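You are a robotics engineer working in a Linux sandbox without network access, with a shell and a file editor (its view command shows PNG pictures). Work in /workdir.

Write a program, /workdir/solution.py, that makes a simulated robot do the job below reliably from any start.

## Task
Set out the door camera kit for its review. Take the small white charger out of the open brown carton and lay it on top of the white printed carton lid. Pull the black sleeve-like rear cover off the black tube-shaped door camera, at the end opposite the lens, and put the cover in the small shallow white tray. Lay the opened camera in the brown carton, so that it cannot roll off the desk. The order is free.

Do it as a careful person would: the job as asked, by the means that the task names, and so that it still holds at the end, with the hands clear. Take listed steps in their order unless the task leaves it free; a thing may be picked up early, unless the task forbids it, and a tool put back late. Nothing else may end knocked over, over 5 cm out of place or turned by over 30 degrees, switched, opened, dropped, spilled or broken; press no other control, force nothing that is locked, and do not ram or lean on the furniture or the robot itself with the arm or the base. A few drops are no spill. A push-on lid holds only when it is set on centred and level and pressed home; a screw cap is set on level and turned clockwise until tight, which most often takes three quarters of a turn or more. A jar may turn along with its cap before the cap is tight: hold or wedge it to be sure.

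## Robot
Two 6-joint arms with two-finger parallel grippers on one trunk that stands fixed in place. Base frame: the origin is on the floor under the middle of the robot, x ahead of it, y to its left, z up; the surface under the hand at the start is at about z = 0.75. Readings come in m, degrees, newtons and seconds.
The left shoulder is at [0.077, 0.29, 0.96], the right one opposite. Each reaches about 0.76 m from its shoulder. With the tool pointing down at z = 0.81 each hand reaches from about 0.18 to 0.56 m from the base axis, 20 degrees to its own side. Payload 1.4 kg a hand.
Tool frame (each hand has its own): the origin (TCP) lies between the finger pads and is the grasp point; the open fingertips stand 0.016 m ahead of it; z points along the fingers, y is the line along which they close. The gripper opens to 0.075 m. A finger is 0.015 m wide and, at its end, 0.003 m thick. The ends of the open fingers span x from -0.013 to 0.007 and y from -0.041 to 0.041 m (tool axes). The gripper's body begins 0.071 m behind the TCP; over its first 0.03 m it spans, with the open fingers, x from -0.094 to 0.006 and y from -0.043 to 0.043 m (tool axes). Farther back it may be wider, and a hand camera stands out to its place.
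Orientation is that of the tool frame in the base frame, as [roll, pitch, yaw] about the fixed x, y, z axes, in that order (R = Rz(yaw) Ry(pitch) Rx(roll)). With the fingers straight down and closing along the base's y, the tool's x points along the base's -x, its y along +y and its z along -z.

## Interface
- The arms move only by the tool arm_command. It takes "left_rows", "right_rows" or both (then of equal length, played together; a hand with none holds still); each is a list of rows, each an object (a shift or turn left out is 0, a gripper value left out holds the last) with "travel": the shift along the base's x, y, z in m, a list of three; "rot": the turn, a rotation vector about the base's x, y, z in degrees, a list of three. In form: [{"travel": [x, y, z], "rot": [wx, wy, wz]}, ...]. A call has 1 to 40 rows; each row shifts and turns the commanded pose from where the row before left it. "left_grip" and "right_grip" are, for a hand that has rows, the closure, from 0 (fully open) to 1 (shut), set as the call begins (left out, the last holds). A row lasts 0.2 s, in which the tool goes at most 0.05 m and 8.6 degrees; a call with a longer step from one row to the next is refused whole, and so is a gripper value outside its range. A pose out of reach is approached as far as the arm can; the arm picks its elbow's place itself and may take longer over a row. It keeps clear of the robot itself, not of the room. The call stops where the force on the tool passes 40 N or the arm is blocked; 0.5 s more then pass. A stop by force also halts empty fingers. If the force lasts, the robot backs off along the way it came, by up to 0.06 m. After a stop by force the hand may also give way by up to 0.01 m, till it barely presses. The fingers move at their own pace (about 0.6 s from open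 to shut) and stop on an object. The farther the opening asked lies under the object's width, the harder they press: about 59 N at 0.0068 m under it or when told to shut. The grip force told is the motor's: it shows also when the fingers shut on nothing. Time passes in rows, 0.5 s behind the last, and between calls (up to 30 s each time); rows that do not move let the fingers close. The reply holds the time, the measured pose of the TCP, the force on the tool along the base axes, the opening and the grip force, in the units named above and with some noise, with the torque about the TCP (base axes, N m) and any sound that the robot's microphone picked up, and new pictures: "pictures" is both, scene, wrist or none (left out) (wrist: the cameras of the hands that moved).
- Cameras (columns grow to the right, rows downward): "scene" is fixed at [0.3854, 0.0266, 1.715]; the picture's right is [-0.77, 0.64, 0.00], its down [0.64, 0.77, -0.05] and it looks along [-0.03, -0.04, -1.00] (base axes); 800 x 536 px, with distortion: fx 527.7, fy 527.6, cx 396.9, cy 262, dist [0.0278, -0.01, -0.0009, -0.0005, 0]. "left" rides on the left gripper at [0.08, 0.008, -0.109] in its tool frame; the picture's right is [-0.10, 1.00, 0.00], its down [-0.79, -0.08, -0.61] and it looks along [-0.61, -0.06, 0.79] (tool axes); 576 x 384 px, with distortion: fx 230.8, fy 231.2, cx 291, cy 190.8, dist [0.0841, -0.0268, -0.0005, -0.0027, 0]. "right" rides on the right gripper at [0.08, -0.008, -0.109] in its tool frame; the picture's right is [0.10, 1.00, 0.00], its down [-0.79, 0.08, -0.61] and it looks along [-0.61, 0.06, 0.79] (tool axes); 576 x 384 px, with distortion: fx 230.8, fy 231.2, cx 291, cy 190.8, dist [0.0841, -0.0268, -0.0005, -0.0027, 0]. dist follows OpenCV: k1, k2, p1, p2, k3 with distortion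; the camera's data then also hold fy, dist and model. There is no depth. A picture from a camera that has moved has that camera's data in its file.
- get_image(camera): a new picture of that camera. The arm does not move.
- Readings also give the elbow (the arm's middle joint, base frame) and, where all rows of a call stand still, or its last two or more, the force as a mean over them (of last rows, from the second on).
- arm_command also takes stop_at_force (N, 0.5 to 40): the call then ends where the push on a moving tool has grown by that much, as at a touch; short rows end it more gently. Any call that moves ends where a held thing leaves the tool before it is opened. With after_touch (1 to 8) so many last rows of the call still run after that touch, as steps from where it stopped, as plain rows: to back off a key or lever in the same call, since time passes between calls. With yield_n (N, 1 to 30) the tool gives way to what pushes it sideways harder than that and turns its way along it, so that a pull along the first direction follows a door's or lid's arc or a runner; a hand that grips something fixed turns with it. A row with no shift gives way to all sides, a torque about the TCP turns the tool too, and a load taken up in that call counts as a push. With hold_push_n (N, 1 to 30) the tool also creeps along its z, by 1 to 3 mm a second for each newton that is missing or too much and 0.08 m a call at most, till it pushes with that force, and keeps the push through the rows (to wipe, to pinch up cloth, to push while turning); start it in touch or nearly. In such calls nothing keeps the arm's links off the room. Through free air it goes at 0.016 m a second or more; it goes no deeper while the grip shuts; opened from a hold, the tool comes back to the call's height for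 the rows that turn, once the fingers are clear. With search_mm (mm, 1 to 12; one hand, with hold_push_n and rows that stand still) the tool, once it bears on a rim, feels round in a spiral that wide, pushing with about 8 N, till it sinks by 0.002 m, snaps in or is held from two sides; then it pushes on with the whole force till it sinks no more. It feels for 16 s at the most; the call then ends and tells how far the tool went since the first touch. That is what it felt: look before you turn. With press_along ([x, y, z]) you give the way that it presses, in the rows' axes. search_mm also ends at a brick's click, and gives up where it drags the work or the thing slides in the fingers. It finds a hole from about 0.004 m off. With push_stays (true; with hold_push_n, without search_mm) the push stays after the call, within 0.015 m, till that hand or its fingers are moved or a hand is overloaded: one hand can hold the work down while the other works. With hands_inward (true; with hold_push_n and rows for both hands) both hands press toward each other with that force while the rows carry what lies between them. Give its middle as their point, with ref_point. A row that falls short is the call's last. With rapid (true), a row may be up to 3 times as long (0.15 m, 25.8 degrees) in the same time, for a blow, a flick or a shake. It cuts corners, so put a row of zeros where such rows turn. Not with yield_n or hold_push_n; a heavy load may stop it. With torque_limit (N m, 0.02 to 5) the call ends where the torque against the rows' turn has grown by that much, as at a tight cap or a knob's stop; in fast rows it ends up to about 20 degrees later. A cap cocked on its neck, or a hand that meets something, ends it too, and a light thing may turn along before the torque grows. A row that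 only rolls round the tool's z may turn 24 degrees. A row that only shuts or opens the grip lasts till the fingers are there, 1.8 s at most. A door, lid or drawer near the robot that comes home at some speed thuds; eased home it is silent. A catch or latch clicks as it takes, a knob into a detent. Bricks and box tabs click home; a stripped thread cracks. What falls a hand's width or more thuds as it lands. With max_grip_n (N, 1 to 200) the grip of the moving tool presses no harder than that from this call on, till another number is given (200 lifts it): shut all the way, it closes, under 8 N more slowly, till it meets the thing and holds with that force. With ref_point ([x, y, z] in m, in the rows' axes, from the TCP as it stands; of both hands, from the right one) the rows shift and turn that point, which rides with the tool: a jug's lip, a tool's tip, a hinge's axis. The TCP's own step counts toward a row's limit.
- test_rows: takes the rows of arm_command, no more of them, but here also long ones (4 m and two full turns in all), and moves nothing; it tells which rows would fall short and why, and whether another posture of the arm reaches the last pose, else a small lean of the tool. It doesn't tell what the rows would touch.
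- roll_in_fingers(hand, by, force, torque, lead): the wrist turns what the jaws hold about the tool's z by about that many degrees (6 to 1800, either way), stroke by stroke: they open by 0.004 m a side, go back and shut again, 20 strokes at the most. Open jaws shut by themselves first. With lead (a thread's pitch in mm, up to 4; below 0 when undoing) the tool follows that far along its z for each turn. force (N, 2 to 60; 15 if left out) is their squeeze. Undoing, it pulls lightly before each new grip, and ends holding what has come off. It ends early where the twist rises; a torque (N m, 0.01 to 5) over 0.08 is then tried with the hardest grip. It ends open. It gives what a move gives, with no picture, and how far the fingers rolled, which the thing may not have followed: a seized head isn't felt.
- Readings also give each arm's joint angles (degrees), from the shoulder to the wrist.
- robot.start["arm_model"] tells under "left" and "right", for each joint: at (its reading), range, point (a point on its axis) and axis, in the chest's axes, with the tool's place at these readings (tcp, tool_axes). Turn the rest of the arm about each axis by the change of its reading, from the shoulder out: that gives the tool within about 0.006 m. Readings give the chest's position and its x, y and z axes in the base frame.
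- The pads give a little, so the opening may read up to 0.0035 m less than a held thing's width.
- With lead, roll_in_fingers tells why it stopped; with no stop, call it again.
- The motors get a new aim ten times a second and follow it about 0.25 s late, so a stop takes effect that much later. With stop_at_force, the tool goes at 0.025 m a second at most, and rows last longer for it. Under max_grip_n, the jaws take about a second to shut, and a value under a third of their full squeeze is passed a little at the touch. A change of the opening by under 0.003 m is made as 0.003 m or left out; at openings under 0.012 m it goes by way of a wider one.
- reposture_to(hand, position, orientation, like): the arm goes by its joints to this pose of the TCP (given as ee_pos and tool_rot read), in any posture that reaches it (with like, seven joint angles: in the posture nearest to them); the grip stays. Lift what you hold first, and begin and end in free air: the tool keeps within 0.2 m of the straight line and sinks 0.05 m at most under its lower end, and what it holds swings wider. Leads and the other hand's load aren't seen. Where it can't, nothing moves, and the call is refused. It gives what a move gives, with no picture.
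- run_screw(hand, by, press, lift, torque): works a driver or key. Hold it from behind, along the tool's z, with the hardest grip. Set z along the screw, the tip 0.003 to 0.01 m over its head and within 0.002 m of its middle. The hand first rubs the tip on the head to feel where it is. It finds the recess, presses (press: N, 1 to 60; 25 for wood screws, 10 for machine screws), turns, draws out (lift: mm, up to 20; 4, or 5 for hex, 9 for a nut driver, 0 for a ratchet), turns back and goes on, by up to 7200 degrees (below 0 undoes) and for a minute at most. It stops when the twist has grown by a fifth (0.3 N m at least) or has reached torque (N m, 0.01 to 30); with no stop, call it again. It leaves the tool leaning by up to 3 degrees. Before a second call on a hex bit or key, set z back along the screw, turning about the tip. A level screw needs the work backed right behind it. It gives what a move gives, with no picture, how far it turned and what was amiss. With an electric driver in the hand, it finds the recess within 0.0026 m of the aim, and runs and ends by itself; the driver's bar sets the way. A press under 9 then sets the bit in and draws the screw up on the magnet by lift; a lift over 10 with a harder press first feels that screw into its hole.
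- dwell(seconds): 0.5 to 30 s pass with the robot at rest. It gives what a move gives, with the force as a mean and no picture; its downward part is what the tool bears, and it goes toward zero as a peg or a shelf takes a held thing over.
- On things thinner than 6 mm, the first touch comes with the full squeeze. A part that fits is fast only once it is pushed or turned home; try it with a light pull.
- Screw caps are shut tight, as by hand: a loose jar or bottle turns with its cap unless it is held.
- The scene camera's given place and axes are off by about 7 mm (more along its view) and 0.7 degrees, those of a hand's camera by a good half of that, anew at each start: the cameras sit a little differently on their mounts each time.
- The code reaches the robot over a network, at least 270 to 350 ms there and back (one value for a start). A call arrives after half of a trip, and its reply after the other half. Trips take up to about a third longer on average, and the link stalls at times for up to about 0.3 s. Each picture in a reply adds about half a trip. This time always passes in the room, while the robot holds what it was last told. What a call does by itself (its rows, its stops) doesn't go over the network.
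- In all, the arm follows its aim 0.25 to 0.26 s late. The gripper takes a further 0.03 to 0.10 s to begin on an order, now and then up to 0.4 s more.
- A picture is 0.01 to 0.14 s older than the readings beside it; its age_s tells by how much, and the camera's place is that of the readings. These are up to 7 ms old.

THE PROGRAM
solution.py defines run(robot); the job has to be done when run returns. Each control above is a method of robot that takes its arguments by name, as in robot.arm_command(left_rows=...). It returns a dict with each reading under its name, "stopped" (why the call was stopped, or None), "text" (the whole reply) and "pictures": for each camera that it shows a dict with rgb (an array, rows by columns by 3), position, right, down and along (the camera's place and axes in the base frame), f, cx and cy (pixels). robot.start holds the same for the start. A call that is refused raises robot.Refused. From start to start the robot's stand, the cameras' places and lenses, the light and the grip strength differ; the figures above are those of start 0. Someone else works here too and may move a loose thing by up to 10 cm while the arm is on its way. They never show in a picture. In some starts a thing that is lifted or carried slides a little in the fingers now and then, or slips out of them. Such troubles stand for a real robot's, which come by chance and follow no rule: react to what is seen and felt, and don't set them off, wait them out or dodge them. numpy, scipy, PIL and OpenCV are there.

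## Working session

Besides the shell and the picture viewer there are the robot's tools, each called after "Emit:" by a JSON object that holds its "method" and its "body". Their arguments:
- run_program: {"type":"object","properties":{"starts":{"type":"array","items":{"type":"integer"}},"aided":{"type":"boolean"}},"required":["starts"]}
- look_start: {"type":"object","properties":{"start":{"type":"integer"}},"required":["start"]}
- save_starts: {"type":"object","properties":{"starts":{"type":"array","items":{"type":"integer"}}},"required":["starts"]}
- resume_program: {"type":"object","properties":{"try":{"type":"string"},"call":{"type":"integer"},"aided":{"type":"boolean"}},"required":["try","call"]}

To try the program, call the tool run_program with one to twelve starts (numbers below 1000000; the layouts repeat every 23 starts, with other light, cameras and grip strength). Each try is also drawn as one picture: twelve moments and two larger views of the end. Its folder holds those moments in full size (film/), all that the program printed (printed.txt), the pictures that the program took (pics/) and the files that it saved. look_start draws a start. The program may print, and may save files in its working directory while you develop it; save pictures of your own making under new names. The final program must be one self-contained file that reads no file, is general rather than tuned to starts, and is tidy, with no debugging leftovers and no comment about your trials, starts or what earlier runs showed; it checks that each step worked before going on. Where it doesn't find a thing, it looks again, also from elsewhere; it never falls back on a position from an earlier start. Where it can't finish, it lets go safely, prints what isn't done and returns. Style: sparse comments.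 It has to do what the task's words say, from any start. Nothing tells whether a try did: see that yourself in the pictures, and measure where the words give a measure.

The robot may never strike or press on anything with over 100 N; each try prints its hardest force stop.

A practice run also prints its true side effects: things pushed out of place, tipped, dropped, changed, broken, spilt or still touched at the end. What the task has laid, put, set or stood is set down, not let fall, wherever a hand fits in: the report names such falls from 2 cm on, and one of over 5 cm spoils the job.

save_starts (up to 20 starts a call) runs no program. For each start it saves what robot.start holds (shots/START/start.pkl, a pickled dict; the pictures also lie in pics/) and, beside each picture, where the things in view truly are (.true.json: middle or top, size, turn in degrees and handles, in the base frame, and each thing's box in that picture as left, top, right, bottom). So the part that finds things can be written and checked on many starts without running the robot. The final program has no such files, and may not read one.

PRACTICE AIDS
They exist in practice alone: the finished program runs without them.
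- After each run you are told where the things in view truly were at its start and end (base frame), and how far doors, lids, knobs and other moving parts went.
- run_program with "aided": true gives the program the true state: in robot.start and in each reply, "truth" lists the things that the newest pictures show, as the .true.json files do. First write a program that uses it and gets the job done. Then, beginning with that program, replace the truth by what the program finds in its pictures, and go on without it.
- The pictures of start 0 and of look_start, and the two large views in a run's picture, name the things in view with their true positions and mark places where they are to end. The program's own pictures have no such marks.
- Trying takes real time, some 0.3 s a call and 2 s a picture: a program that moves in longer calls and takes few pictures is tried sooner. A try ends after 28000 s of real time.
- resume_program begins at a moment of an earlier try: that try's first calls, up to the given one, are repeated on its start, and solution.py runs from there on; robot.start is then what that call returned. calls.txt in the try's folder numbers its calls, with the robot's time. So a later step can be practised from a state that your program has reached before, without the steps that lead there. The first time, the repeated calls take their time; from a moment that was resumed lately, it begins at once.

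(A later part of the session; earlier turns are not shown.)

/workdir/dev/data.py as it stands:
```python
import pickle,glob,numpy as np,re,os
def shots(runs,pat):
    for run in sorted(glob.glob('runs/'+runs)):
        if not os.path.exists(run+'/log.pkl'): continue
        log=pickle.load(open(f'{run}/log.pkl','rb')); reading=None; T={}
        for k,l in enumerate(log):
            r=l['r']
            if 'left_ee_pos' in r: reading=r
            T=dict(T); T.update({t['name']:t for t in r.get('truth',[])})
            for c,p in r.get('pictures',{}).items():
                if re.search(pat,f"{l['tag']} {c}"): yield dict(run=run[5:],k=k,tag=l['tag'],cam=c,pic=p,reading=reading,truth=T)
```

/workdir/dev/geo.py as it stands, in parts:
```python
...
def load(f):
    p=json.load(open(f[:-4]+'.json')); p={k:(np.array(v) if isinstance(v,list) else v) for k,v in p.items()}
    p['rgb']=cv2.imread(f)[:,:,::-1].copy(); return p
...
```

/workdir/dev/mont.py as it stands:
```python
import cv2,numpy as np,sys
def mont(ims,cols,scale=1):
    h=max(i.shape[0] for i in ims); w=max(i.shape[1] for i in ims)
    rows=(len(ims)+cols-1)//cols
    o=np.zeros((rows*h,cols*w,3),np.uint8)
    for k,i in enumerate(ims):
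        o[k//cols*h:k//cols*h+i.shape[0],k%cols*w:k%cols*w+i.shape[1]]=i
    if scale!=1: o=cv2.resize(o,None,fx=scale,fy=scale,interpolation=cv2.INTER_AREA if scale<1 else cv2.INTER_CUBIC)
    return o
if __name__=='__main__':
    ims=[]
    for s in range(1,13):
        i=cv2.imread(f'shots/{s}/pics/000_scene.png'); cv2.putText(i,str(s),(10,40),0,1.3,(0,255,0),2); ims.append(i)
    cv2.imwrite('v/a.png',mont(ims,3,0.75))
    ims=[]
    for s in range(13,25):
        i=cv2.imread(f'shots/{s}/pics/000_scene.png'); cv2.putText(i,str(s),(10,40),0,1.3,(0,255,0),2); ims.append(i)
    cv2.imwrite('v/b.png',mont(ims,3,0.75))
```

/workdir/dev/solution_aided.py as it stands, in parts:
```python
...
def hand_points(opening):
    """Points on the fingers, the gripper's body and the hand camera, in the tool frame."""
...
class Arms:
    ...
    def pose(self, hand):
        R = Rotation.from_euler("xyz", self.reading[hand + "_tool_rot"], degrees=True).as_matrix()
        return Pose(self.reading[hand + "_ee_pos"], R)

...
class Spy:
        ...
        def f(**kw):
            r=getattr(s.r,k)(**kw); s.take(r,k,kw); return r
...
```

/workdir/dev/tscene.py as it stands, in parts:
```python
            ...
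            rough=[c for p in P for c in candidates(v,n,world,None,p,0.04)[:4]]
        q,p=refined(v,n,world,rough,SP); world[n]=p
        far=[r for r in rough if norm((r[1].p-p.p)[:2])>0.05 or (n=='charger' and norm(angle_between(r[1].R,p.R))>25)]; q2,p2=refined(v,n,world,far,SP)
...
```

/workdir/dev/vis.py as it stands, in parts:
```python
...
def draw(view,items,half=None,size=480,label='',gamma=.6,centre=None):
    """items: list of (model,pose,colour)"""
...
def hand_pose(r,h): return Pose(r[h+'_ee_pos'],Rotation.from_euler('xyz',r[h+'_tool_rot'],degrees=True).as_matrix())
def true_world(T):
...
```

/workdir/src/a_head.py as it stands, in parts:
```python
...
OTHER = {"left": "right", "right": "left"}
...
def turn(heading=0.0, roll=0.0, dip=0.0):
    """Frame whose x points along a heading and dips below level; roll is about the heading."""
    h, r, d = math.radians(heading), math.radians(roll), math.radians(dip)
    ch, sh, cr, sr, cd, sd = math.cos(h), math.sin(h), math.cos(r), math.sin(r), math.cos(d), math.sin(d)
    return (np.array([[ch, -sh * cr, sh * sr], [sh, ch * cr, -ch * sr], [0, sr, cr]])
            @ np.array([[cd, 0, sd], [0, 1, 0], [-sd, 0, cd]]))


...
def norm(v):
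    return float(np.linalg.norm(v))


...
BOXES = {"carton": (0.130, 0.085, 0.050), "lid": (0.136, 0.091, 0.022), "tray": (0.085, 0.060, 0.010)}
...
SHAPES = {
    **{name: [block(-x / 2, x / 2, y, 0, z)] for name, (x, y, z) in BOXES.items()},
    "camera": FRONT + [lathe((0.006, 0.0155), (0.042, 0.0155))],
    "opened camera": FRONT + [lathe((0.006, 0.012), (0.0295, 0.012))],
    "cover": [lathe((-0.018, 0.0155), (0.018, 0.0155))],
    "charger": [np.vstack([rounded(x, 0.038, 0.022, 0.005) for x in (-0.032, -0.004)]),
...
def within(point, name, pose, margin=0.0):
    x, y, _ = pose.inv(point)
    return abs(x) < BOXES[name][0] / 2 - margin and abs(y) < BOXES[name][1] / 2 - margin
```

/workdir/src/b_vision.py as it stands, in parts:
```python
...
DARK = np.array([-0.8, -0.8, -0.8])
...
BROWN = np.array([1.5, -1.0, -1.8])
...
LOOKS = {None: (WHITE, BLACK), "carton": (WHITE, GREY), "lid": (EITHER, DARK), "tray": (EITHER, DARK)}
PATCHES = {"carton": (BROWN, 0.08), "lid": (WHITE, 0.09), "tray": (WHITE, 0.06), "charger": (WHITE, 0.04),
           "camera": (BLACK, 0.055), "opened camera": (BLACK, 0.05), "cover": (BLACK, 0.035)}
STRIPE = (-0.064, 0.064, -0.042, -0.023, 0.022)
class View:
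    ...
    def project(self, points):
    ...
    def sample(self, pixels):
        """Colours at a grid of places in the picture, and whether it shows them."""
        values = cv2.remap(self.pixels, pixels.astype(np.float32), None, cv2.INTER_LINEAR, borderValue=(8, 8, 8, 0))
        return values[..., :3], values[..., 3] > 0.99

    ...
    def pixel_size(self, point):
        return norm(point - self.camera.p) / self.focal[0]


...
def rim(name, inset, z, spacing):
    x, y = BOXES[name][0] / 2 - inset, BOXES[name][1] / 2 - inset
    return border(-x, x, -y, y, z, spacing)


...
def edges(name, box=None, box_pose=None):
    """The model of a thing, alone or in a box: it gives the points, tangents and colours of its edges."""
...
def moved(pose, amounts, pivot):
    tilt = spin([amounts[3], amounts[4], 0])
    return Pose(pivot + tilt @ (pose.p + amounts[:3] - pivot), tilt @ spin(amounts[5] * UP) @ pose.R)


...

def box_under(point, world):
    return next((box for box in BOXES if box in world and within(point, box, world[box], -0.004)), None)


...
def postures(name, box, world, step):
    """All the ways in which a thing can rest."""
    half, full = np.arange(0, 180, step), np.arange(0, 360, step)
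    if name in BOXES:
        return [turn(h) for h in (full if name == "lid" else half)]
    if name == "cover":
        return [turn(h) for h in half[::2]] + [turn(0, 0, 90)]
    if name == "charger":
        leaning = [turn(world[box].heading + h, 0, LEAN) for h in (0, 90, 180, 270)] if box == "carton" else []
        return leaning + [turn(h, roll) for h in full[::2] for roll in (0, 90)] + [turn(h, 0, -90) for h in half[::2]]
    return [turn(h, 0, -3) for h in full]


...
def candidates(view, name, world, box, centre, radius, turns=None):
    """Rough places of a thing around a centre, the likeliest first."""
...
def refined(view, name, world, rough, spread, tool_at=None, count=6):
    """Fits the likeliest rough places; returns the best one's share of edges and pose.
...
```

View /workdir/v/a.png

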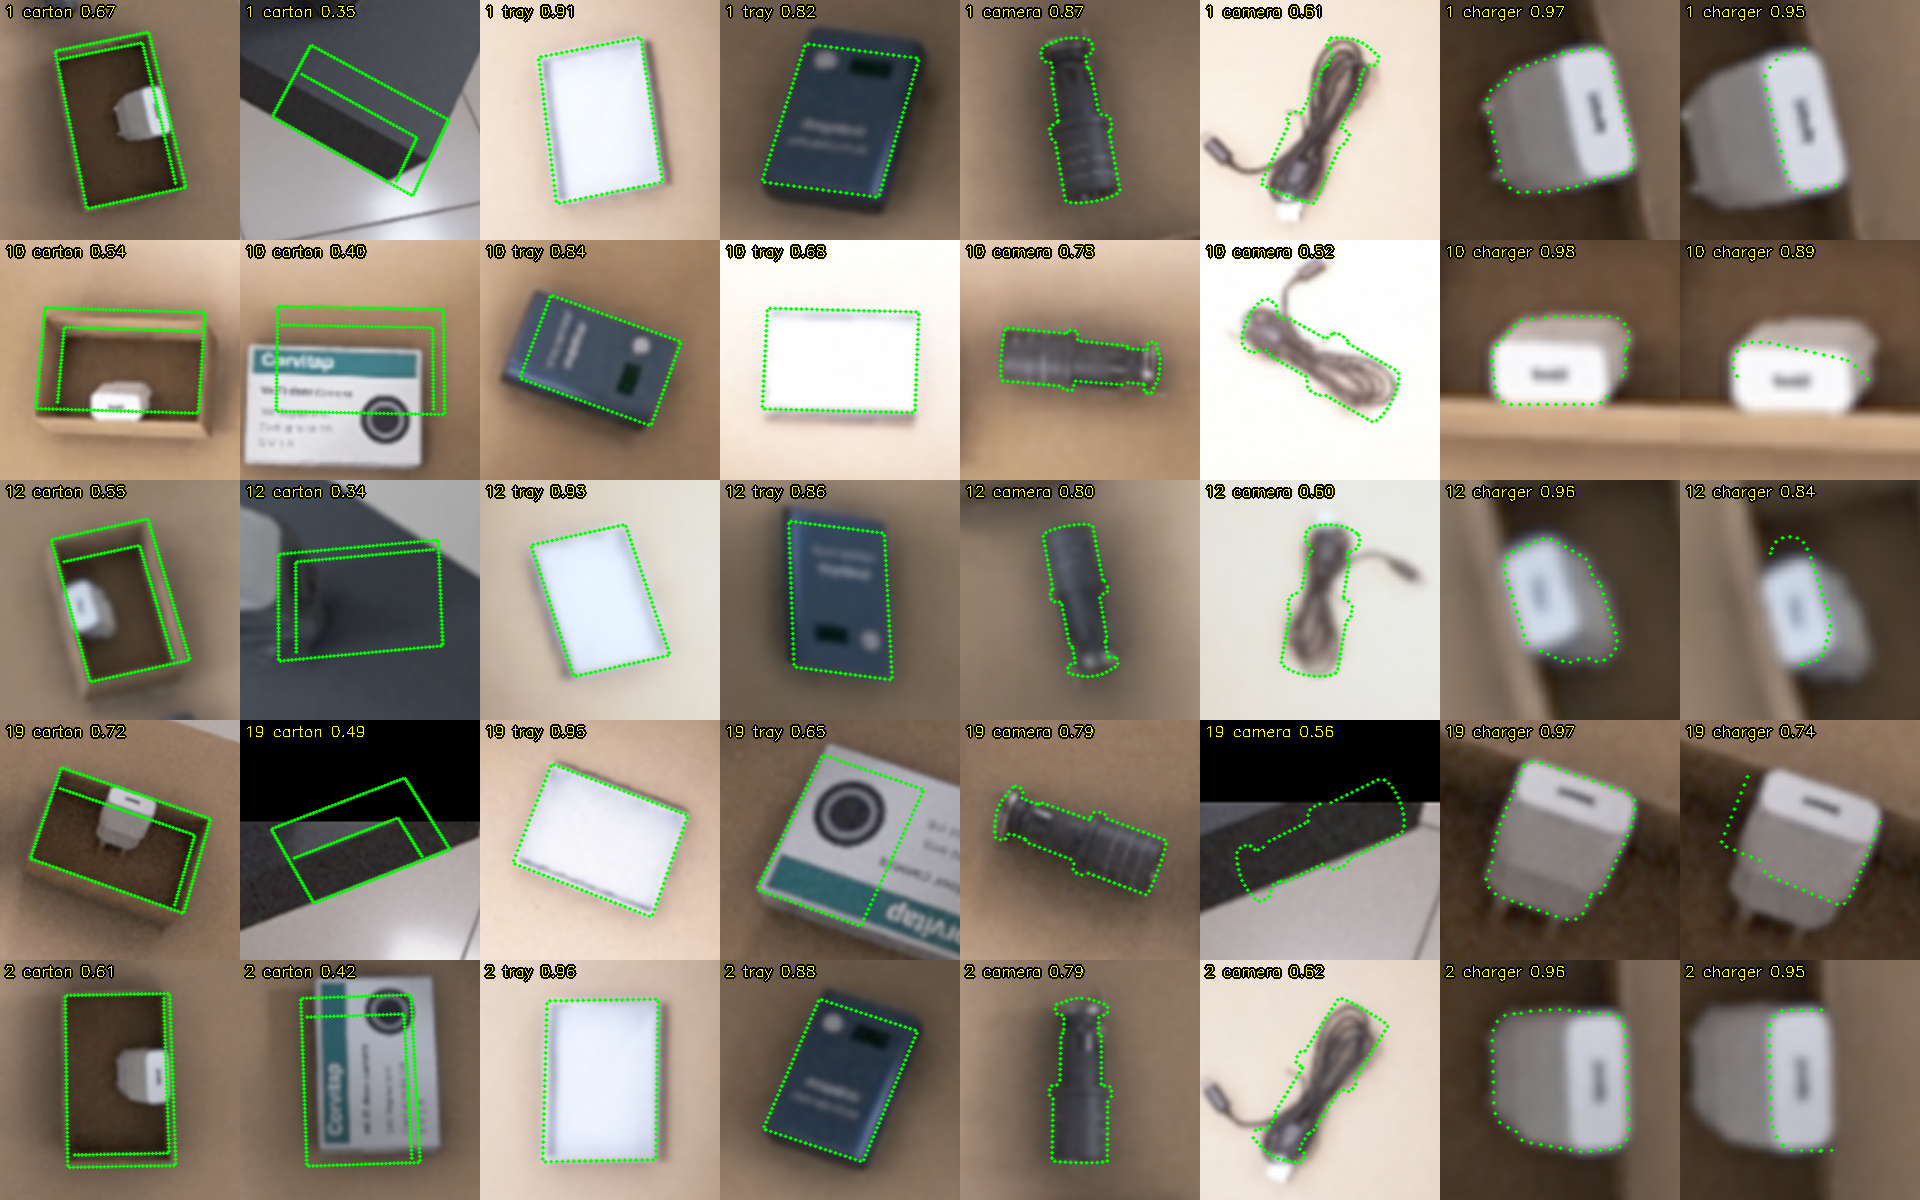

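```bash
cd /workdir && python3 - <<'E'
s=open('src/b_vision.py').read()
a=s.index('def box_under(')
s=s[:a]+'''def overlap(view, name, pose, box, world):
    """How well the patch of the thing's colour in the picture covers its shape and no more."""
    def painted(parts):
        mask = np.zeros(view.pixels.shape[:2], np.uint8)
        for part in parts:
            cv2.fillConvexPoly(mask, cv2.convexHull(np.round(view.project(part) * 8).astype(np.int32)), 1, shift=3)
        return mask

    shape = painted([pose(rim(name, 0, BOXES[name][2], 0.01)[0])] if name in BOXES else map(pose, SHAPES[name]))
    shown = view.pixels[..., 3] > 0
    if box == "carton":
        shown = shown & (painted([world[box](rim(box, 0.002, BOXES[box][2], 0.01)[0])]) > 0)
    gap = cv2.distanceTransform(1 - shape, cv2.DIST_L2, 3) * view.pixel_size(pose.p)
    inner, outer = (np.log(view.pixels[part & shown, :3]) for part in (gap == 0, (gap > 0.002) & (gap < 0.014)))
    if min(len(inner), len(outer)) < 20:
        return 0.0
    change = np.median(inner, 0) - np.median(outer, 0)
    if change.mean() < -0.3 if name in PALE else change @ BROWN < 0 if name == "carton" else box != "carton" and change.mean() > -0.15:
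        return -0.5
    colour = PATCHES[name][0] if box is None else LOOKS[box][name != "charger"]
    if not colour.any():
        return 0.5
    inner, outer = inner @ colour, outer @ colour
    between = (np.median(inner) + np.median(outer)) / 2
    return (inner > between).mean() - (outer > between).mean()


'''+s[a:]
s=s.replace("PATCHES = {","PALE = (\"lid\", \"tray\", \"charger\")\nPATCHES = {")
s=s.replace('''        if name in BOXES:
            amounts[3:5] = 0
        best = max(best, ((share + score) / 2, moved(pose, amounts, pivot)), key=lambda f: f[0])
''','''        score = (score + share + overlap(view, name, moved(pose, amounts, pivot), box, world)) / 3
        if name in BOXES:
            amounts[3:5] = 0
        best = max(best, (score, moved(pose, amounts, pivot)), key=lambda f: f[0])
''')
open('src/b_vision.py','w').write(s)
E
sed -i 's/q,p=refined(v,n,world,rough,SP)/q,p=refined(v,n,world,rough,SP,count=8)/' dev/tscene.py
time python3 dev/tscene.py '00[56]*' 'survey scene' lid,carton,tray,camera,charger
cat > dev/t.py <<'E'
from vis import *
from mont import mont
import glob
ims=[]
for st in range(40):
    i=cv2.imread(f'shots/{st}/pics/000_scene.png'); sat=(i.min(2)>=250).mean(); ims.append((sat,i.mean(),st))
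print(sorted(ims)[::-1][:8]); print(sorted(ims,key=lambda a:a[1])[:5])
E
python3 dev/t.py
```

```text
start1 survey |lid r0:3 0.93/0.28 e12 -0 |cart r1:33 0.69/0.38 e10 -0 |tray r4:10 0.94/0.82 e10 -0 |came r1:34 0.88/0.64 e9 -1 |char r0 0.97/0.83 e8 -0 4.3s
start10 survey |lid r0:15 0.93/0.44 e14 -1 |cart r1:34 0.50/0.42 e7 -1 |tray r5:11 0.81/0.70 e481 -21 |came r1:18 0.80/0.57 e12 -3 |char r0 0.97/0.87 e10 1 4.2s
start12 survey |lid r0:14 0.94/0.40 e11 -0 |cart r1:45 0.52/0.45 e7 -0 |tray r5:12 0.93/0.84 e13 -0 |came r2:21 0.81/0.62 e11 -4 |char r0 0.94/0.84 e7 1 5.0s
start19 survey |lid r0:9 0.95/0.44 e8 0 |cart r1:35 0.67/0.46 e7 0 |tray r4:7 0.97/0.71 e7 0 |came r2:7 0.76/0.54 e7 0 |char r0 0.97/0.74 e7 -0 4.4s
start2 survey |lid r0:11 0.93/0.48 e12 -1 |cart r1:33 0.65/0.35 e9 -1 |tray r5:4 0.96/0.82 e8 -1 |came r1:3 0.79/0.65 e8 -0 |char r0 0.96/0.80 e7 -1 5.0s
start24 survey |lid r0:7 0.94/0.32 e16 -0 |cart r0:29 0.48/0.41 e17 2 |tray r6:24 0.95/0.86 e20 0 |came r2:12 0.82/0.65 e18 -3 |char r0 0.95/0.80 e17 2 5.4s
start3 survey |lid r0:20 0.96/0.41 e7 -0 |cart r1:33 0.62/0.35 e5 -0 |tray r3:6 0.96/0.71 e5 -1 |came r0:6 0.77/0.70 e6 -5 |char r0 0.96/0.75 e5 1 3.8s
start4 survey |lid r0:18 0.91/0.49 e7 0 |cart r0:41 0.57/0.35 e7 0 |tray r4:7 0.93/0.67 e7 0 |came r1:20 0.78/0.63 e7 -1 |char r0 0.96/0.84 e6 0 4.5s
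start5 survey |lid r0:15 0.96/0.31 e18 -0 |cart r0:53 0.71/0.42 e18 -0 |tray r4:21 0.90/0.61 e20 -0 |came r1:19 0.88/0.65 e18 -0 |char r0 0.98/0.88 e19 -0 3.5s
start6 survey |lid r0:21 0.92/0.43 e7 -0 |cart r1:42 0.56/0.42 e16 -0 |tray r4:12 0.94/0.84 e9 -0 |came r1:18 0.80/0.63 e8 -2 |char r0 0.96/0.86 e9 -0 3.3s
start7 survey |lid r0:5 0.91/0.45 e6 0 |cart r0:33 0.67/0.37 e5 0 |tray r3:8 0.96/0.60 e5 0 |came r1:11 0.80/0.63 e6 -0 |char r0 0.98/0.84 e5 0 3.9s
[(np.float64(0.01795009328358209), np.float64(123.28983519900497), 10), (np.float64(0.011156716417910448), np.float64(123.10281405472637), 37), (np.float64(0.007933768656716418), np.float64(103.42578669154229), 17), (np.float64(0.007854477611940299), np.float64(109.75738106343283), 25), (np.float64(0.0071431902985074625), np.float64(114.24986240671642), 27), (np.float64(0.00707089552238806), np.float64(114.58863261815921), 14), (np.float64(0.0068097014925373135), np.float64(106.33724036069651), 0), (np.float64(0.005673973880597015), np.float64(111.1336279539801), 35)]
[(np.float64(2.332089552238806e-06), np.float64(77.09724269278607), 4), (np.float64(0.0), np.float64(79.54146921641791), 3), (np.float64(4.1977611940298504e-05), np.float64(80.21034748134328), 15), (np.float64(0.0), np.float64(82.91260027985075), 9), (np.float64(0.0), np.float64(82.9284134017413), 31)]
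real	0m48.409s
user	0m48.330s
sys	0m0.273s
```

```bash
cd /workdir && cat > dev/t.py <<'E'
from vis import *
import pickle,json
R={}
for st in range(40):
    S=pickle.load(open(f'shots/{st}/start.pkl','rb'))
    for cam in ('scene','left','right'):
        v=View(S['pictures'][cam]); T=json.load(open(f'shots/{st}/pics/000_{cam}.true.json'))
        T=T if isinstance(T,list) else T.get('things',T); T={t['name']:t for t in T}
        for n,z,off in (('camera carton',0.755,[.03,.025,0]),('parts tray',.752,0),('power bank',.772,0),('rear cover',.78,0),('usb charger',.803,[-.01,.01,0])):
            if n not in T or (cam!='scene' and n!='parts tray'): continue
            c=np.array(T[n]['centre']); c[2]=z; c=c+off
            g=np.array([[x,y,0] for x in np.linspace(-.01,.01,5) for y in np.linspace(-.01,.01,5)])
            rgb,sh=v.sample(v.project((c+g)[None])); ring=np.array([c+0.075*turn(h)[:,0] for h in range(0,360,10)]); ring[:,2]=.75
            r2,s2=v.sample(v.project(ring[None]))
            if sh.all(): a=np.log(np.median(rgb[0],0)); b=np.log(np.median(r2[0][s2[0]],0)); R.setdefault(n+cam,[]).append([a[0]-a[2],b[0]-b[2],*(a-b)])
for n,x in R.items(): print(n,len(x),'[warm, ringwarm, dR,dG,dB]\n',np.round(np.percentile(x,[0,10,50,90,100],axis=0),2).T)
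E
python3 dev/t.py 2>&1 | head -70
```

```text
camera cartonscene 40 [warm, ringwarm, dR,dG,dB]
 [[ 0.26  0.62  0.7   0.79  0.86]
 [ 0.46  0.51  0.58  0.66  0.76]
 [-1.34 -1.06 -0.91 -0.82 -0.31]
 [-1.41 -1.09 -0.98 -0.89 -0.17]
 [-1.43 -1.19 -1.05 -0.96  0.08]]
parts trayscene 39 [warm, ringwarm, dR,dG,dB]
 [[-0.15 -0.1  -0.01  0.    0.03]
 [ 0.11  0.21  0.3   0.36  0.4 ]
 [-1.67  0.06  0.11  0.17  0.32]
 [-1.54  0.2   0.29  0.37  0.55]
 [-1.33  0.28  0.45  0.58  0.73]]
power bankscene 33 [warm, ringwarm, dR,dG,dB]
 [[-0.59 -0.53 -0.42 -0.07  0.03]
 [-0.2  -0.09  0.53  0.67  0.7 ]
 [-1.32 -1.28 -1.13  0.13  0.2 ]
 [-0.87 -0.76 -0.6   0.14  0.22]
 [-0.34 -0.23 -0.08  0.14  0.23]]
rear coverscene 40 [warm, ringwarm, dR,dG,dB]
 [[-0.12 -0.07  0.02  0.19  0.46]
 [ 0.44  0.51  0.58  0.68  0.73]
 [-1.15 -1.05 -0.91 -0.66 -0.33]
 [-0.88 -0.82 -0.68 -0.44 -0.28]
 [-0.62 -0.5  -0.35 -0.22 -0.12]]
usb chargerscene 40 [warm, ringwarm, dR,dG,dB]
 [[-0.21 -0.09  0.01  0.15  0.48]
 [ 0.17  0.48  0.57  0.67  0.71]
 [-0.38  0.1   0.45  0.78  1.24]
 [-0.26  0.32  0.72  1.06  1.41]
 [-0.1   0.57  1.05  1.4   1.54]]
parts trayleft 39 [warm, ringwarm, dR,dG,dB]
 [[-0.16 -0.1  -0.    0.19  0.36]
 [-0.1  -0.04  0.13  0.27  0.53]
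 [-0.66 -0.25 -0.04  0.18  0.43]
 [-0.81 -0.27 -0.01  0.34  0.51]
 [-0.83 -0.27  0.01  0.49  0.6 ]]
parts trayright 39 [warm, ringwarm, dR,dG,dB]
 [[-0.13 -0.07 -0.    0.09  0.29]
 [ 0.05  0.13  0.24  0.36  0.6 ]
 [-0.11 -0.05  0.07  0.11  0.18]
 [-0.04 -0.    0.2   0.28  0.33]
 [-0.07  0.04  0.32  0.47  0.51]]
```

```bash
cd /workdir && python3 - <<'E'
s=open('src/b_vision.py').read()
a=s.index('def overlap('); b=s.index('def box_under(')
s=s[:a]+'''def overlap(view, name, pose, box, world):
    """How well the patch of the thing's colour in the picture covers its shape and no more."""
    def painted(parts):
        mask = np.zeros(view.pixels.shape[:2], np.uint8)
        for part in parts:
            cv2.fillConvexPoly(mask, cv2.convexHull(np.round(view.project(part) * 8).astype(np.int32)), 1, shift=3)
        return mask

    def carton_face(at, z):
        return painted([at(rim("carton", 0.002, z, 0.005)[0])])

    top = BOXES["carton"][2]
    shape = carton_face(pose, 0) & carton_face(pose, top) if name == "carton" else painted(map(pose, SHAPES[name]))
    shown = (view.pixels[..., 3] > 0) & (carton_face(world[box], top) > 0 if box == "carton" else True)
    gap = cv2.distanceTransform(1 - shape, cv2.DIST_L2, 3) * view.pixel_size(pose.p)
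    inner, outer = (np.log(view.pixels[part & shown, :3]) for part in (gap == 0, (gap > 0.002) & (gap < 0.014)))
    if min(len(inner), len(outer)) < 20:
        return 0.0
    red, _, blue = np.median(inner, 0)
    darker = np.median(outer[:, 0]) - red
    if name == "carton":
        alike = red - blue > 0.3
    else:
        alike = abs(red - blue) < 0.35 and (darker < 0.35 if name in PALE else darker > 0.25 or box == "carton")
    colour = DARK if name == "carton" else LOOKS[box][name not in PALE]
    if not alike or not colour.any():
        return 0.5 if alike else -0.5
    inner, outer = inner @ colour, outer @ colour
    between = (np.median(inner) + np.median(outer)) / 2
    return (inner > between).mean() - (outer > between).mean()


'''+s[b:]
open('src/b_vision.py','w').write(s)
E
time python3 dev/tscene.py '00[56]*' 'survey scene' lid,carton,tray,camera,charger
cat > dev/tscene2.py <<'E'
from vis import *
from data import shots
from mont import mont
SP=[.01,.01,.001,.01,.01,8]
ims=[]
for s in shots(sys.argv[1] if len((sys:=__import__('sys')).argv)>1 else '00[56]*','(survey2?|final) scene'):
    v=View(s['pic']); w=true_world(s['truth']); world={}; line=s['run'][9:]+' '+s['tag']
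    for n in BOXES: world[n]=refined(v,n,world,candidates(v,n,world,None,w[n].p,0.03,[w[n].R]),SP)[1]
    for n,b in (('charger','lid'),('charger','carton'),('opened camera','carton'),('cover','tray')):
        q,p=refined(v,n,world,candidates(v,n,world,b,world[b].p,0.045),SP)
        there=n in w and within(w[n].p,b,w[b]) and (n!='cover' or 1)
        line+=f' |{n[:5]} {b[:3]} {"YES" if there else "no "} {q:.2f}'+(f' e{norm((p.p-w[n].p-world[b].p+w[b].p)[:2])*1000:.0f}' if there and p else '')
        if s['tag']=='final' and p and b+n!='cartoncharger': ims.append(draw(v,[(edges(n,b,world.get(b)),p,(0,255,0))],size=210,label=f'{s["run"][9:]} {q:.2f}'))
    print(line,flush=True)
cv2.imwrite('v/a.png',mont(ims,9))
E
python3 dev/tscene2.py
```

```text
start1 survey |lid r0:3 0.95/0.28 e12 -0 |cart r1:33 0.70/0.07 e10 -0 |tray r4:10 0.93/0.63 e10 -0 |came r1:34 0.88/0.64 e9 -1 |char r0 0.97/0.83 e8 -0 5.7s
start10 survey |lid r0:15 0.96/0.43 e14 -1 |cart r1:34 0.49/0.36 e7 -1 |tray r5:11 0.68/0.67 e11 -0 |came r1:18 0.80/0.57 e12 -3 |char r0 0.97/0.87 e10 1 5.8s
start12 survey |lid r0:14 0.95/0.43 e11 -0 |cart r1:45 0.53/0.32 e7 -0 |tray r5:12 0.91/0.70 e13 -0 |came r2:21 0.81/0.62 e11 -4 |char r0 0.94/0.84 e7 1 4.4s
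start19 survey |lid r0:9 0.94/0.44 e8 0 |cart r1:35 0.67/0.49 e7 0 |tray r4:7 0.96/0.63 e7 0 |came r2:7 0.76/0.54 e7 0 |char r0 0.97/0.74 e7 -0 3.7s
start2 survey |lid r0:11 0.93/0.54 e12 -1 |cart r1:33 0.66/0.35 e9 -1 |tray r5:4 0.95/0.79 e8 -1 |came r1:3 0.79/0.65 e8 -0 |char r0 0.96/0.80 e7 -1 4.7s
start24 survey |lid r0:7 0.94/0.34 e16 -0 |cart r0:29 0.47/0.06 e17 2 |tray r6:24 0.92/0.76 e20 0 |came r2:12 0.82/0.65 e18 -3 |char r0 0.95/0.80 e17 2 4.4s
start3 survey |lid r0:20 0.96/0.46 e7 -0 |cart r1:33 0.63/0.37 e5 -0 |tray r3:6 0.94/0.69 e5 -1 |came r0:6 0.77/0.70 e6 -5 |char r0 0.96/0.75 e5 1 4.4s
start4 survey |lid r0:18 0.95/0.57 e7 0 |cart r0:41 0.60/0.41 e7 0 |tray r4:7 0.91/0.64 e7 0 |came r1:20 0.78/0.63 e7 -1 |char r0 0.96/0.84 e6 0 4.1s
start5 survey |lid r0:15 0.96/0.32 e18 -0 |cart r0:53 0.73/0.35 e18 -0 |tray r4:21 0.89/0.61 e20 -0 |came r1:19 0.88/0.65 e18 -0 |char r0 0.98/0.88 e19 -0 4.3s
start6 survey |lid r0:21 0.92/0.41 e7 -0 |cart r1:42 0.56/0.47 e16 -0 |tray r4:12 0.93/0.66 e9 -0 |came r1:18 0.80/0.63 e8 -2 |char r0 0.96/0.86 e9 -0 4.3s
start7 survey |lid r0:5 0.92/0.45 e6 0 |cart r0:33 0.67/0.34 e5 0 |tray r3:8 0.96/0.61 e5 0 |came r1:11 0.80/0.63 e6 -0 |char r0 0.98/0.83 e5 0 3.3s
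1 survey |charg lid no  0.67 |charg car YES 0.97 e2 |opene car no  0.35 |cover tra no  0.07
1 survey2 |charg lid YES 0.74 e34 |charg car no  0.08 |opene car no  0.00 |cover tra no  0.07
1 final |charg lid YES 0.74 e34 |charg car no  0.76 |opene car YES 0.74 e1 |cover tra YES 0.82 e0
10 survey |charg lid no  0.41 |charg car YES 0.97 e5 |opene car no  0.59 |cover tra no  0.01
10 survey2 |charg lid YES 0.41 e43 |charg car no  0.17 |opene car no  0.01 |cover tra no  0.03
10 final |charg lid YES 0.41 e43 |charg car no  0.74 |opene car YES 0.77 e1 |cover tra YES 0.73 e7
12 survey |charg lid no  0.37 |charg car YES 0.94 e1 |opene car no  0.58 |cover tra no  0.00
12 survey2 |charg lid YES 0.39 e51 |charg car no  0.09 |opene car no  0.00 |cover tra no  0.00
12 final |charg lid YES 0.39 e51 |charg car no  0.74 |opene car YES 0.72 e2 |cover tra YES 0.82 e3
19 survey |charg lid no  0.68 |charg car YES 0.97 e1 |opene car no  0.37 |cover tra no  0.06
19 survey2 |charg lid YES 0.71 e33 |charg car no  0.12 |opene car no  0.06 |cover tra no  0.06
2 survey |charg lid no  0.73 |charg car YES 0.96 e3 |opene car no  0.39 |cover tra no  0.02
2 survey2 |charg lid YES 0.38 e50 |charg car no  0.08 |opene car no  0.00 |cover tra no  0.04
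2 final |charg lid YES 0.70 e49 |charg car no  0.79 |opene car YES 0.71 e2 |cover tra YES 0.77 e0
24 survey |charg lid no  0.40 |charg car YES 0.95 e2 |opene car no  0.54 |cover tra no  0.06
24 survey2 |charg lid YES 0.41 e34 |charg car no  0.17 |opene car no  0.07 |cover tra no  0.06
24 final |charg lid YES 0.68 e48 |charg car no  0.75 |opene car YES 0.77 e20 |cover tra YES 0.81 e1
3 survey |charg lid no  0.41 |charg car YES 0.96 e0 |opene car no  0.48 |cover tra no  0.08
3 survey2 |charg lid YES 0.42 e52 |charg car no  0.12 |opene car no  0.00 |cover tra no  0.08
3 final |charg lid YES 0.42 e52 |charg car no  0.75 |opene car YES 0.72 e9 |cover tra no  0.08
4 survey |charg lid no  0.35 |charg car YES 0.96 e1 |opene car no  0.52 |cover tra no  0.09
4 survey2 |charg lid YES 0.35 e51 |charg car no  0.18 |opene car no  0.02 |cover tra no  0.09
4 final |charg lid YES 0.35 e51 |charg car no  0.72 |opene car YES 0.63 e4 |cover tra YES 0.84 e1
5 survey |charg lid no  0.45 |charg car YES 0.98 e1 |opene car no  0.38 |cover tra no  0.10
5 survey2 |charg lid YES 0.72 e38 |charg car no  0.10 |opene car no  0.00 |cover tra no  0.10
5 final |charg lid YES 0.69 e31 |charg car no  0.76 |opene car YES 0.78 e1 |cover tra YES 0.72 e3
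6 survey |charg lid no  0.39 |charg car YES 0.96 e0 |opene car no  0.46 |cover tra no  0.08
6 survey2 |charg lid YES 0.71 e49 |charg car no  0.17 |opene car no  0.03 |cover tra no  0.05
6 final |charg lid YES 0.70 e50 |charg car no  0.73 |opene car YES 0.73 e20 |cover tra YES 0.78 e14
7 survey |charg lid no  0.69 |charg car YES 0.98 e1 |opene car no  0.33 |cover tra no  0.00
7 final |charg lid no  0.68 |charg car YES 0.90 e1 |opene car no  0.43 |cover tra no  0.01
real	0m50.280s
user	0m50.193s
sys	0m0.339s
```

View /workdir/v/a.png

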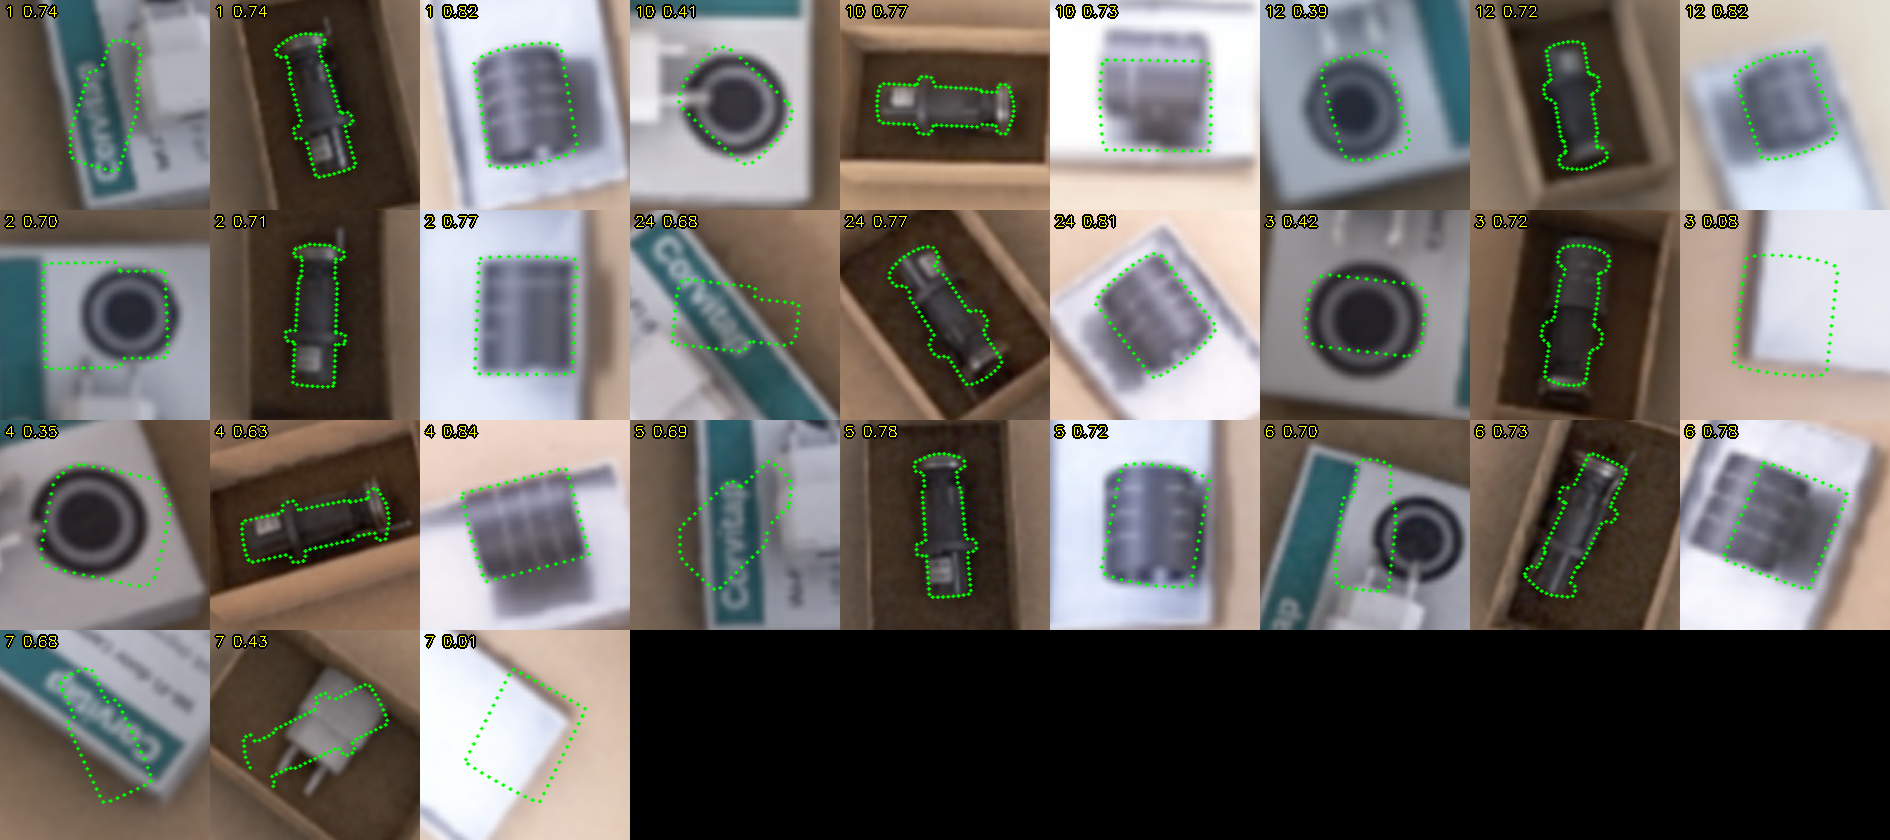

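```bash
cd /workdir && cat > dev/t.py <<'E'
from vis import *
from data import shots
from mont import mont
SP=[.01,.01,.001,.01,.01,8]
def top(v,L):
    P=L(np.stack(np.broadcast_arrays(np.arange(-62,63,2)[None]*1e-3,np.arange(-40,41,2)[:,None]*1e-3,0.022),-1))
    rgb,sh=v.sample(v.project(P)); g=np.log(cv2.GaussianBlur(rgb.mean(2),(0,0),1.2)); return g-np.median(g[sh]),sh
ims=[]
for run in ('005_start1','006_start10','006_start12','006_start2','006_start24','006_start3','006_start4','006_start7'):
    ref=None; row=[]; line=run
    for s in shots(run,'(survey|final) scene|^over lid|after lid'):
        v=View(s['pic']); w=true_world(s['truth']); m=edges('lid')
        a,q=fit(v,m,w['lid'],SP if s['cam']=='scene' else [.015,.015,.008,3,3,6],0.02); g,sh=top(v,moved(w['lid'],a,w['lid'].p))
        if ref is None: ref=g; row.append(g*100+160); continue
        d=(g-ref)*sh; d-=cv2.GaussianBlur(d,(0,0),12); row.append(d*300+128); line+=f" | {s['tag']} {(np.abs(d)>0.1).mean():.2f} {(np.abs(d)>0.2).mean():.2f}"
    print(line); row+=[0*g]*(4-len(row))
    ims+=[cv2.cvtColor(cv2.resize(np.clip(r,0,255).astype(np.uint8),None,fx=3.6,fy=3.6),cv2.COLOR_GRAY2BGR) for r in row]
cv2.imwrite('v/a.png',mont(ims,8))
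E
python3 dev/t.py
```

```text
005_start1 | over lid 0.02 0.00 | after lid 0.36 0.13 | final 0.44 0.16
006_start10 | over lid 0.06 0.00 | after lid 0.31 0.10 | final 0.33 0.12
006_start12 | over lid 0.81 0.63 | after lid 0.74 0.57 | final 0.38 0.16
006_start2 | over lid 0.04 0.00 | after lid 0.33 0.14 | final 0.33 0.14
006_start24 | over lid 0.02 0.00 | after lid 0.34 0.13 | final 0.38 0.17
006_start3 | over lid 0.79 0.56 | after lid 0.75 0.51 | final 0.42 0.19
006_start4 | over lid 0.02 0.00 | after lid 0.37 0.13 | final 0.40 0.19
006_start7 | final 0.00 0.00
```

View /workdir/v/a.png

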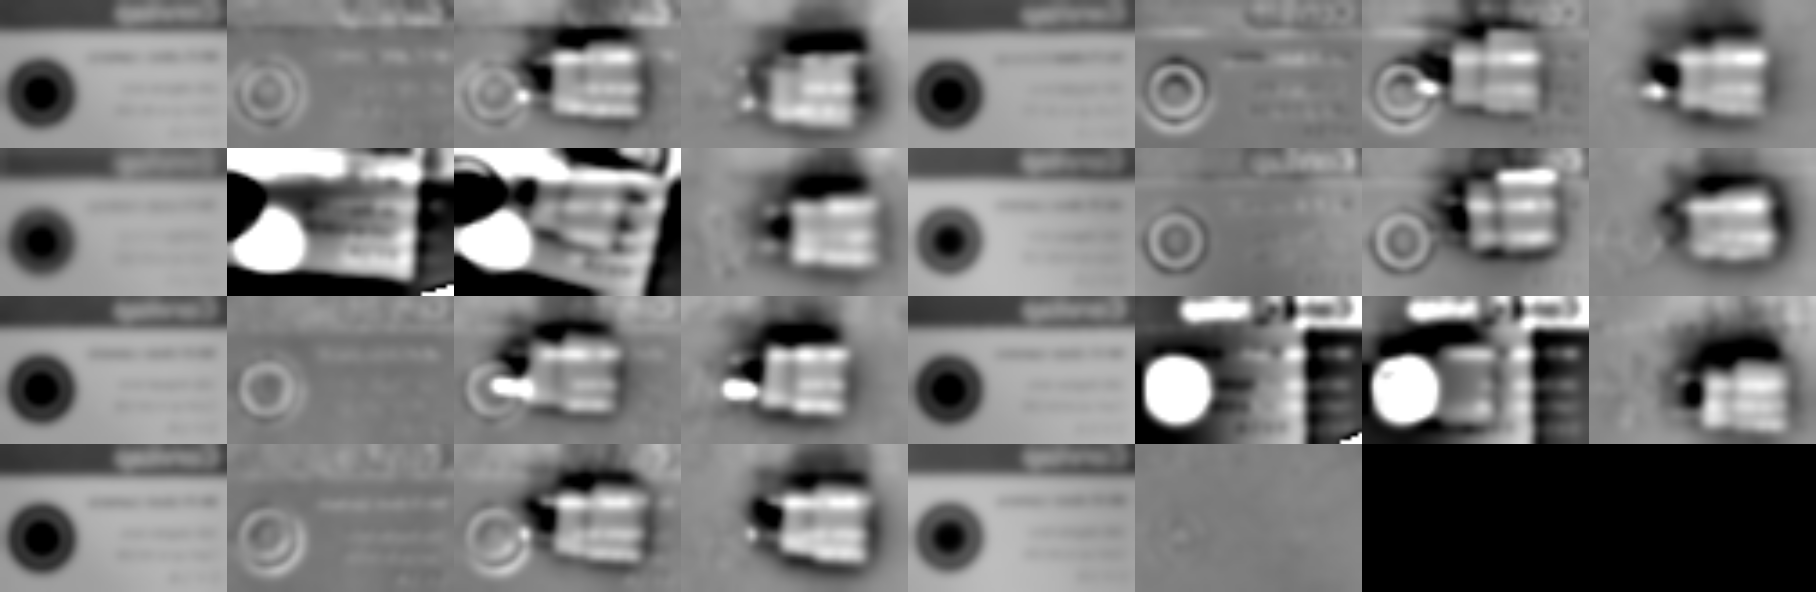

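```bash
cd /workdir && cat > dev/t.py <<'E'
from vis import *
from data import shots
from mont import mont
for s in shots('00[56]*','^at (tray|lid)'):
    T=hand_pose(s['reading'],s['cam']); c=s['truth'].get('rear cover')
    print(s['run'],s['tag'],'tcp z %.3f'%T.p[2],'tilt %.0f'%np.degrees(np.arccos(-T.R[2,2])),'cam z %.3f'%s['pic']['position'][2],(c['centre'][2],c['tilt'],c['foot_top_z'][0]) if 'tray' in s['tag'] else '',s['reading'][s['cam']+'_wrist_force'])
ims=[]
for run in ('006_start2','006_start4','006_start10'):
  for s in shots(run,'^(left lid|hover lid|cover far|show)'):
    v=View(s['pic']); o=OTHER[s['cam']]; T=hand_pose(s['reading'],o)
    if s['tag'] in('hover lid','show'): continue
    m=lambda p,e,sp:(p(hand_points(s['reading'][o+'_opening'])),)
    ims.append(draw(v,[(m,T,(0,255,0))],size=600,label=s['tag']))
cv2.imwrite('v/a.png',mont(ims,3))
E
python3 dev/t.py; ls runs/006_start2 runs/006_start2/film
```

```text
005_start1 at lid tcp z 0.792 tilt 45 cam z 0.812  [2.1, -1.8, 0.7]
005_start1 at tray tcp z 0.781 tilt 47 cam z 0.796 (0.773, 65, 0.745) [-5.0, -1.3, 4.9]
006_start10 at lid tcp z 0.792 tilt 45 cam z 0.812  [1.7, -1.0, 0.8]
006_start10 at tray tcp z 0.775 tilt 46 cam z 0.792 (0.773, 65, 0.745) [2.5, 1.4, 3.2]
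006_start12 at lid tcp z 0.794 tilt 45 cam z 0.814  [-7.2, 2.9, 2.1]
006_start12 at tray tcp z 0.782 tilt 47 cam z 0.797 (0.772, 68, 0.745) [-0.9, 1.0, 5.0]
006_start19 at lid tcp z 0.794 tilt 43 cam z 0.819  [-1.7, 0.0, 0.9]
006_start2 at lid tcp z 0.797 tilt 43 cam z 0.823  [0.1, 0.9, 0.9]
006_start2 at tray tcp z 0.776 tilt 46 cam z 0.793 (0.771, 72, 0.745) [3.1, 0.6, 1.3]
006_start24 at lid tcp z 0.793 tilt 45 cam z 0.814  [-0.6, 0.5, 2.4]
006_start24 at tray tcp z 0.781 tilt 47 cam z 0.796 (0.773, 63, 0.745) [-8.4, -1.5, 3.3]
006_start3 at lid tcp z 0.798 tilt 46 cam z 0.816  [-0.7, 1.9, 6.3]
006_start3 at tray tcp z 0.784 tilt 47 cam z 0.799 (0.77, 87, 0.748) [-8.8, -2.4, 8.1]
006_start4 at lid tcp z 0.793 tilt 45 cam z 0.814  [-4.2, 1.9, 1.5]
006_start4 at tray tcp z 0.778 tilt 46 cam z 0.795 (0.773, 64, 0.745) [-1.0, 0.3, 4.0]
006_start5 at lid tcp z 0.797 tilt 43 cam z 0.821  [3.2, -2.5, 0.5]
006_start5 at tray tcp z 0.779 tilt 46 cam z 0.796 (0.772, 70, 0.745) [-7.6, -3.7, 3.8]
006_start6 at lid tcp z 0.793 tilt 45 cam z 0.813  [-1.0, -0.8, 1.8]
006_start6 at tray tcp z 0.777 tilt 46 cam z 0.795 (0.773, 65, 0.745) [-1.7, -0.4, 2.7]
runs/006_start2:
calls.txt
film
film.png
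log.pkl
pics
printed.txt
solution.py

runs/006_start2/film:
00_0s.png
01_9s.png
02_21s.png
03_35s.png
04_47s.png
05_58s.png
06_80s.png
07_97s.png
08_109s.png
09_123s.png
10_139s.png
11_140s.png
```

```bash
cd /workdir && cat > dev/t.py <<'E'
from vis import *
from data import shots
from mont import mont
import pickle
ims=[]
def add(pic,r,o):
    v=View(pic); T=hand_pose(r,o); m=lambda p,e,sp:(p(hand_points(r[o+'_opening'])),)
    ims.append(draw(v,[(m,T,(0,255,0))],size=600,gamma=.45))
for run in ('006_start2','006_start4'):
  for s in shots(run,'^(hover lid)'): add(s['pic'],s['reading'],'right')
for run in ('006_start10','006_start24'):
  for s in shots(run,'^survey scene'): add(s['pic'],s['reading'],'left')
for st in (19,7): S=pickle.load(open(f'shots/{st}/start.pkl','rb')); add(S['pictures']['scene'],S,'left')
cv2.imwrite('v/a.png',mont(ims,3))
E
python3 dev/t.py
```

```text
(no output)
```

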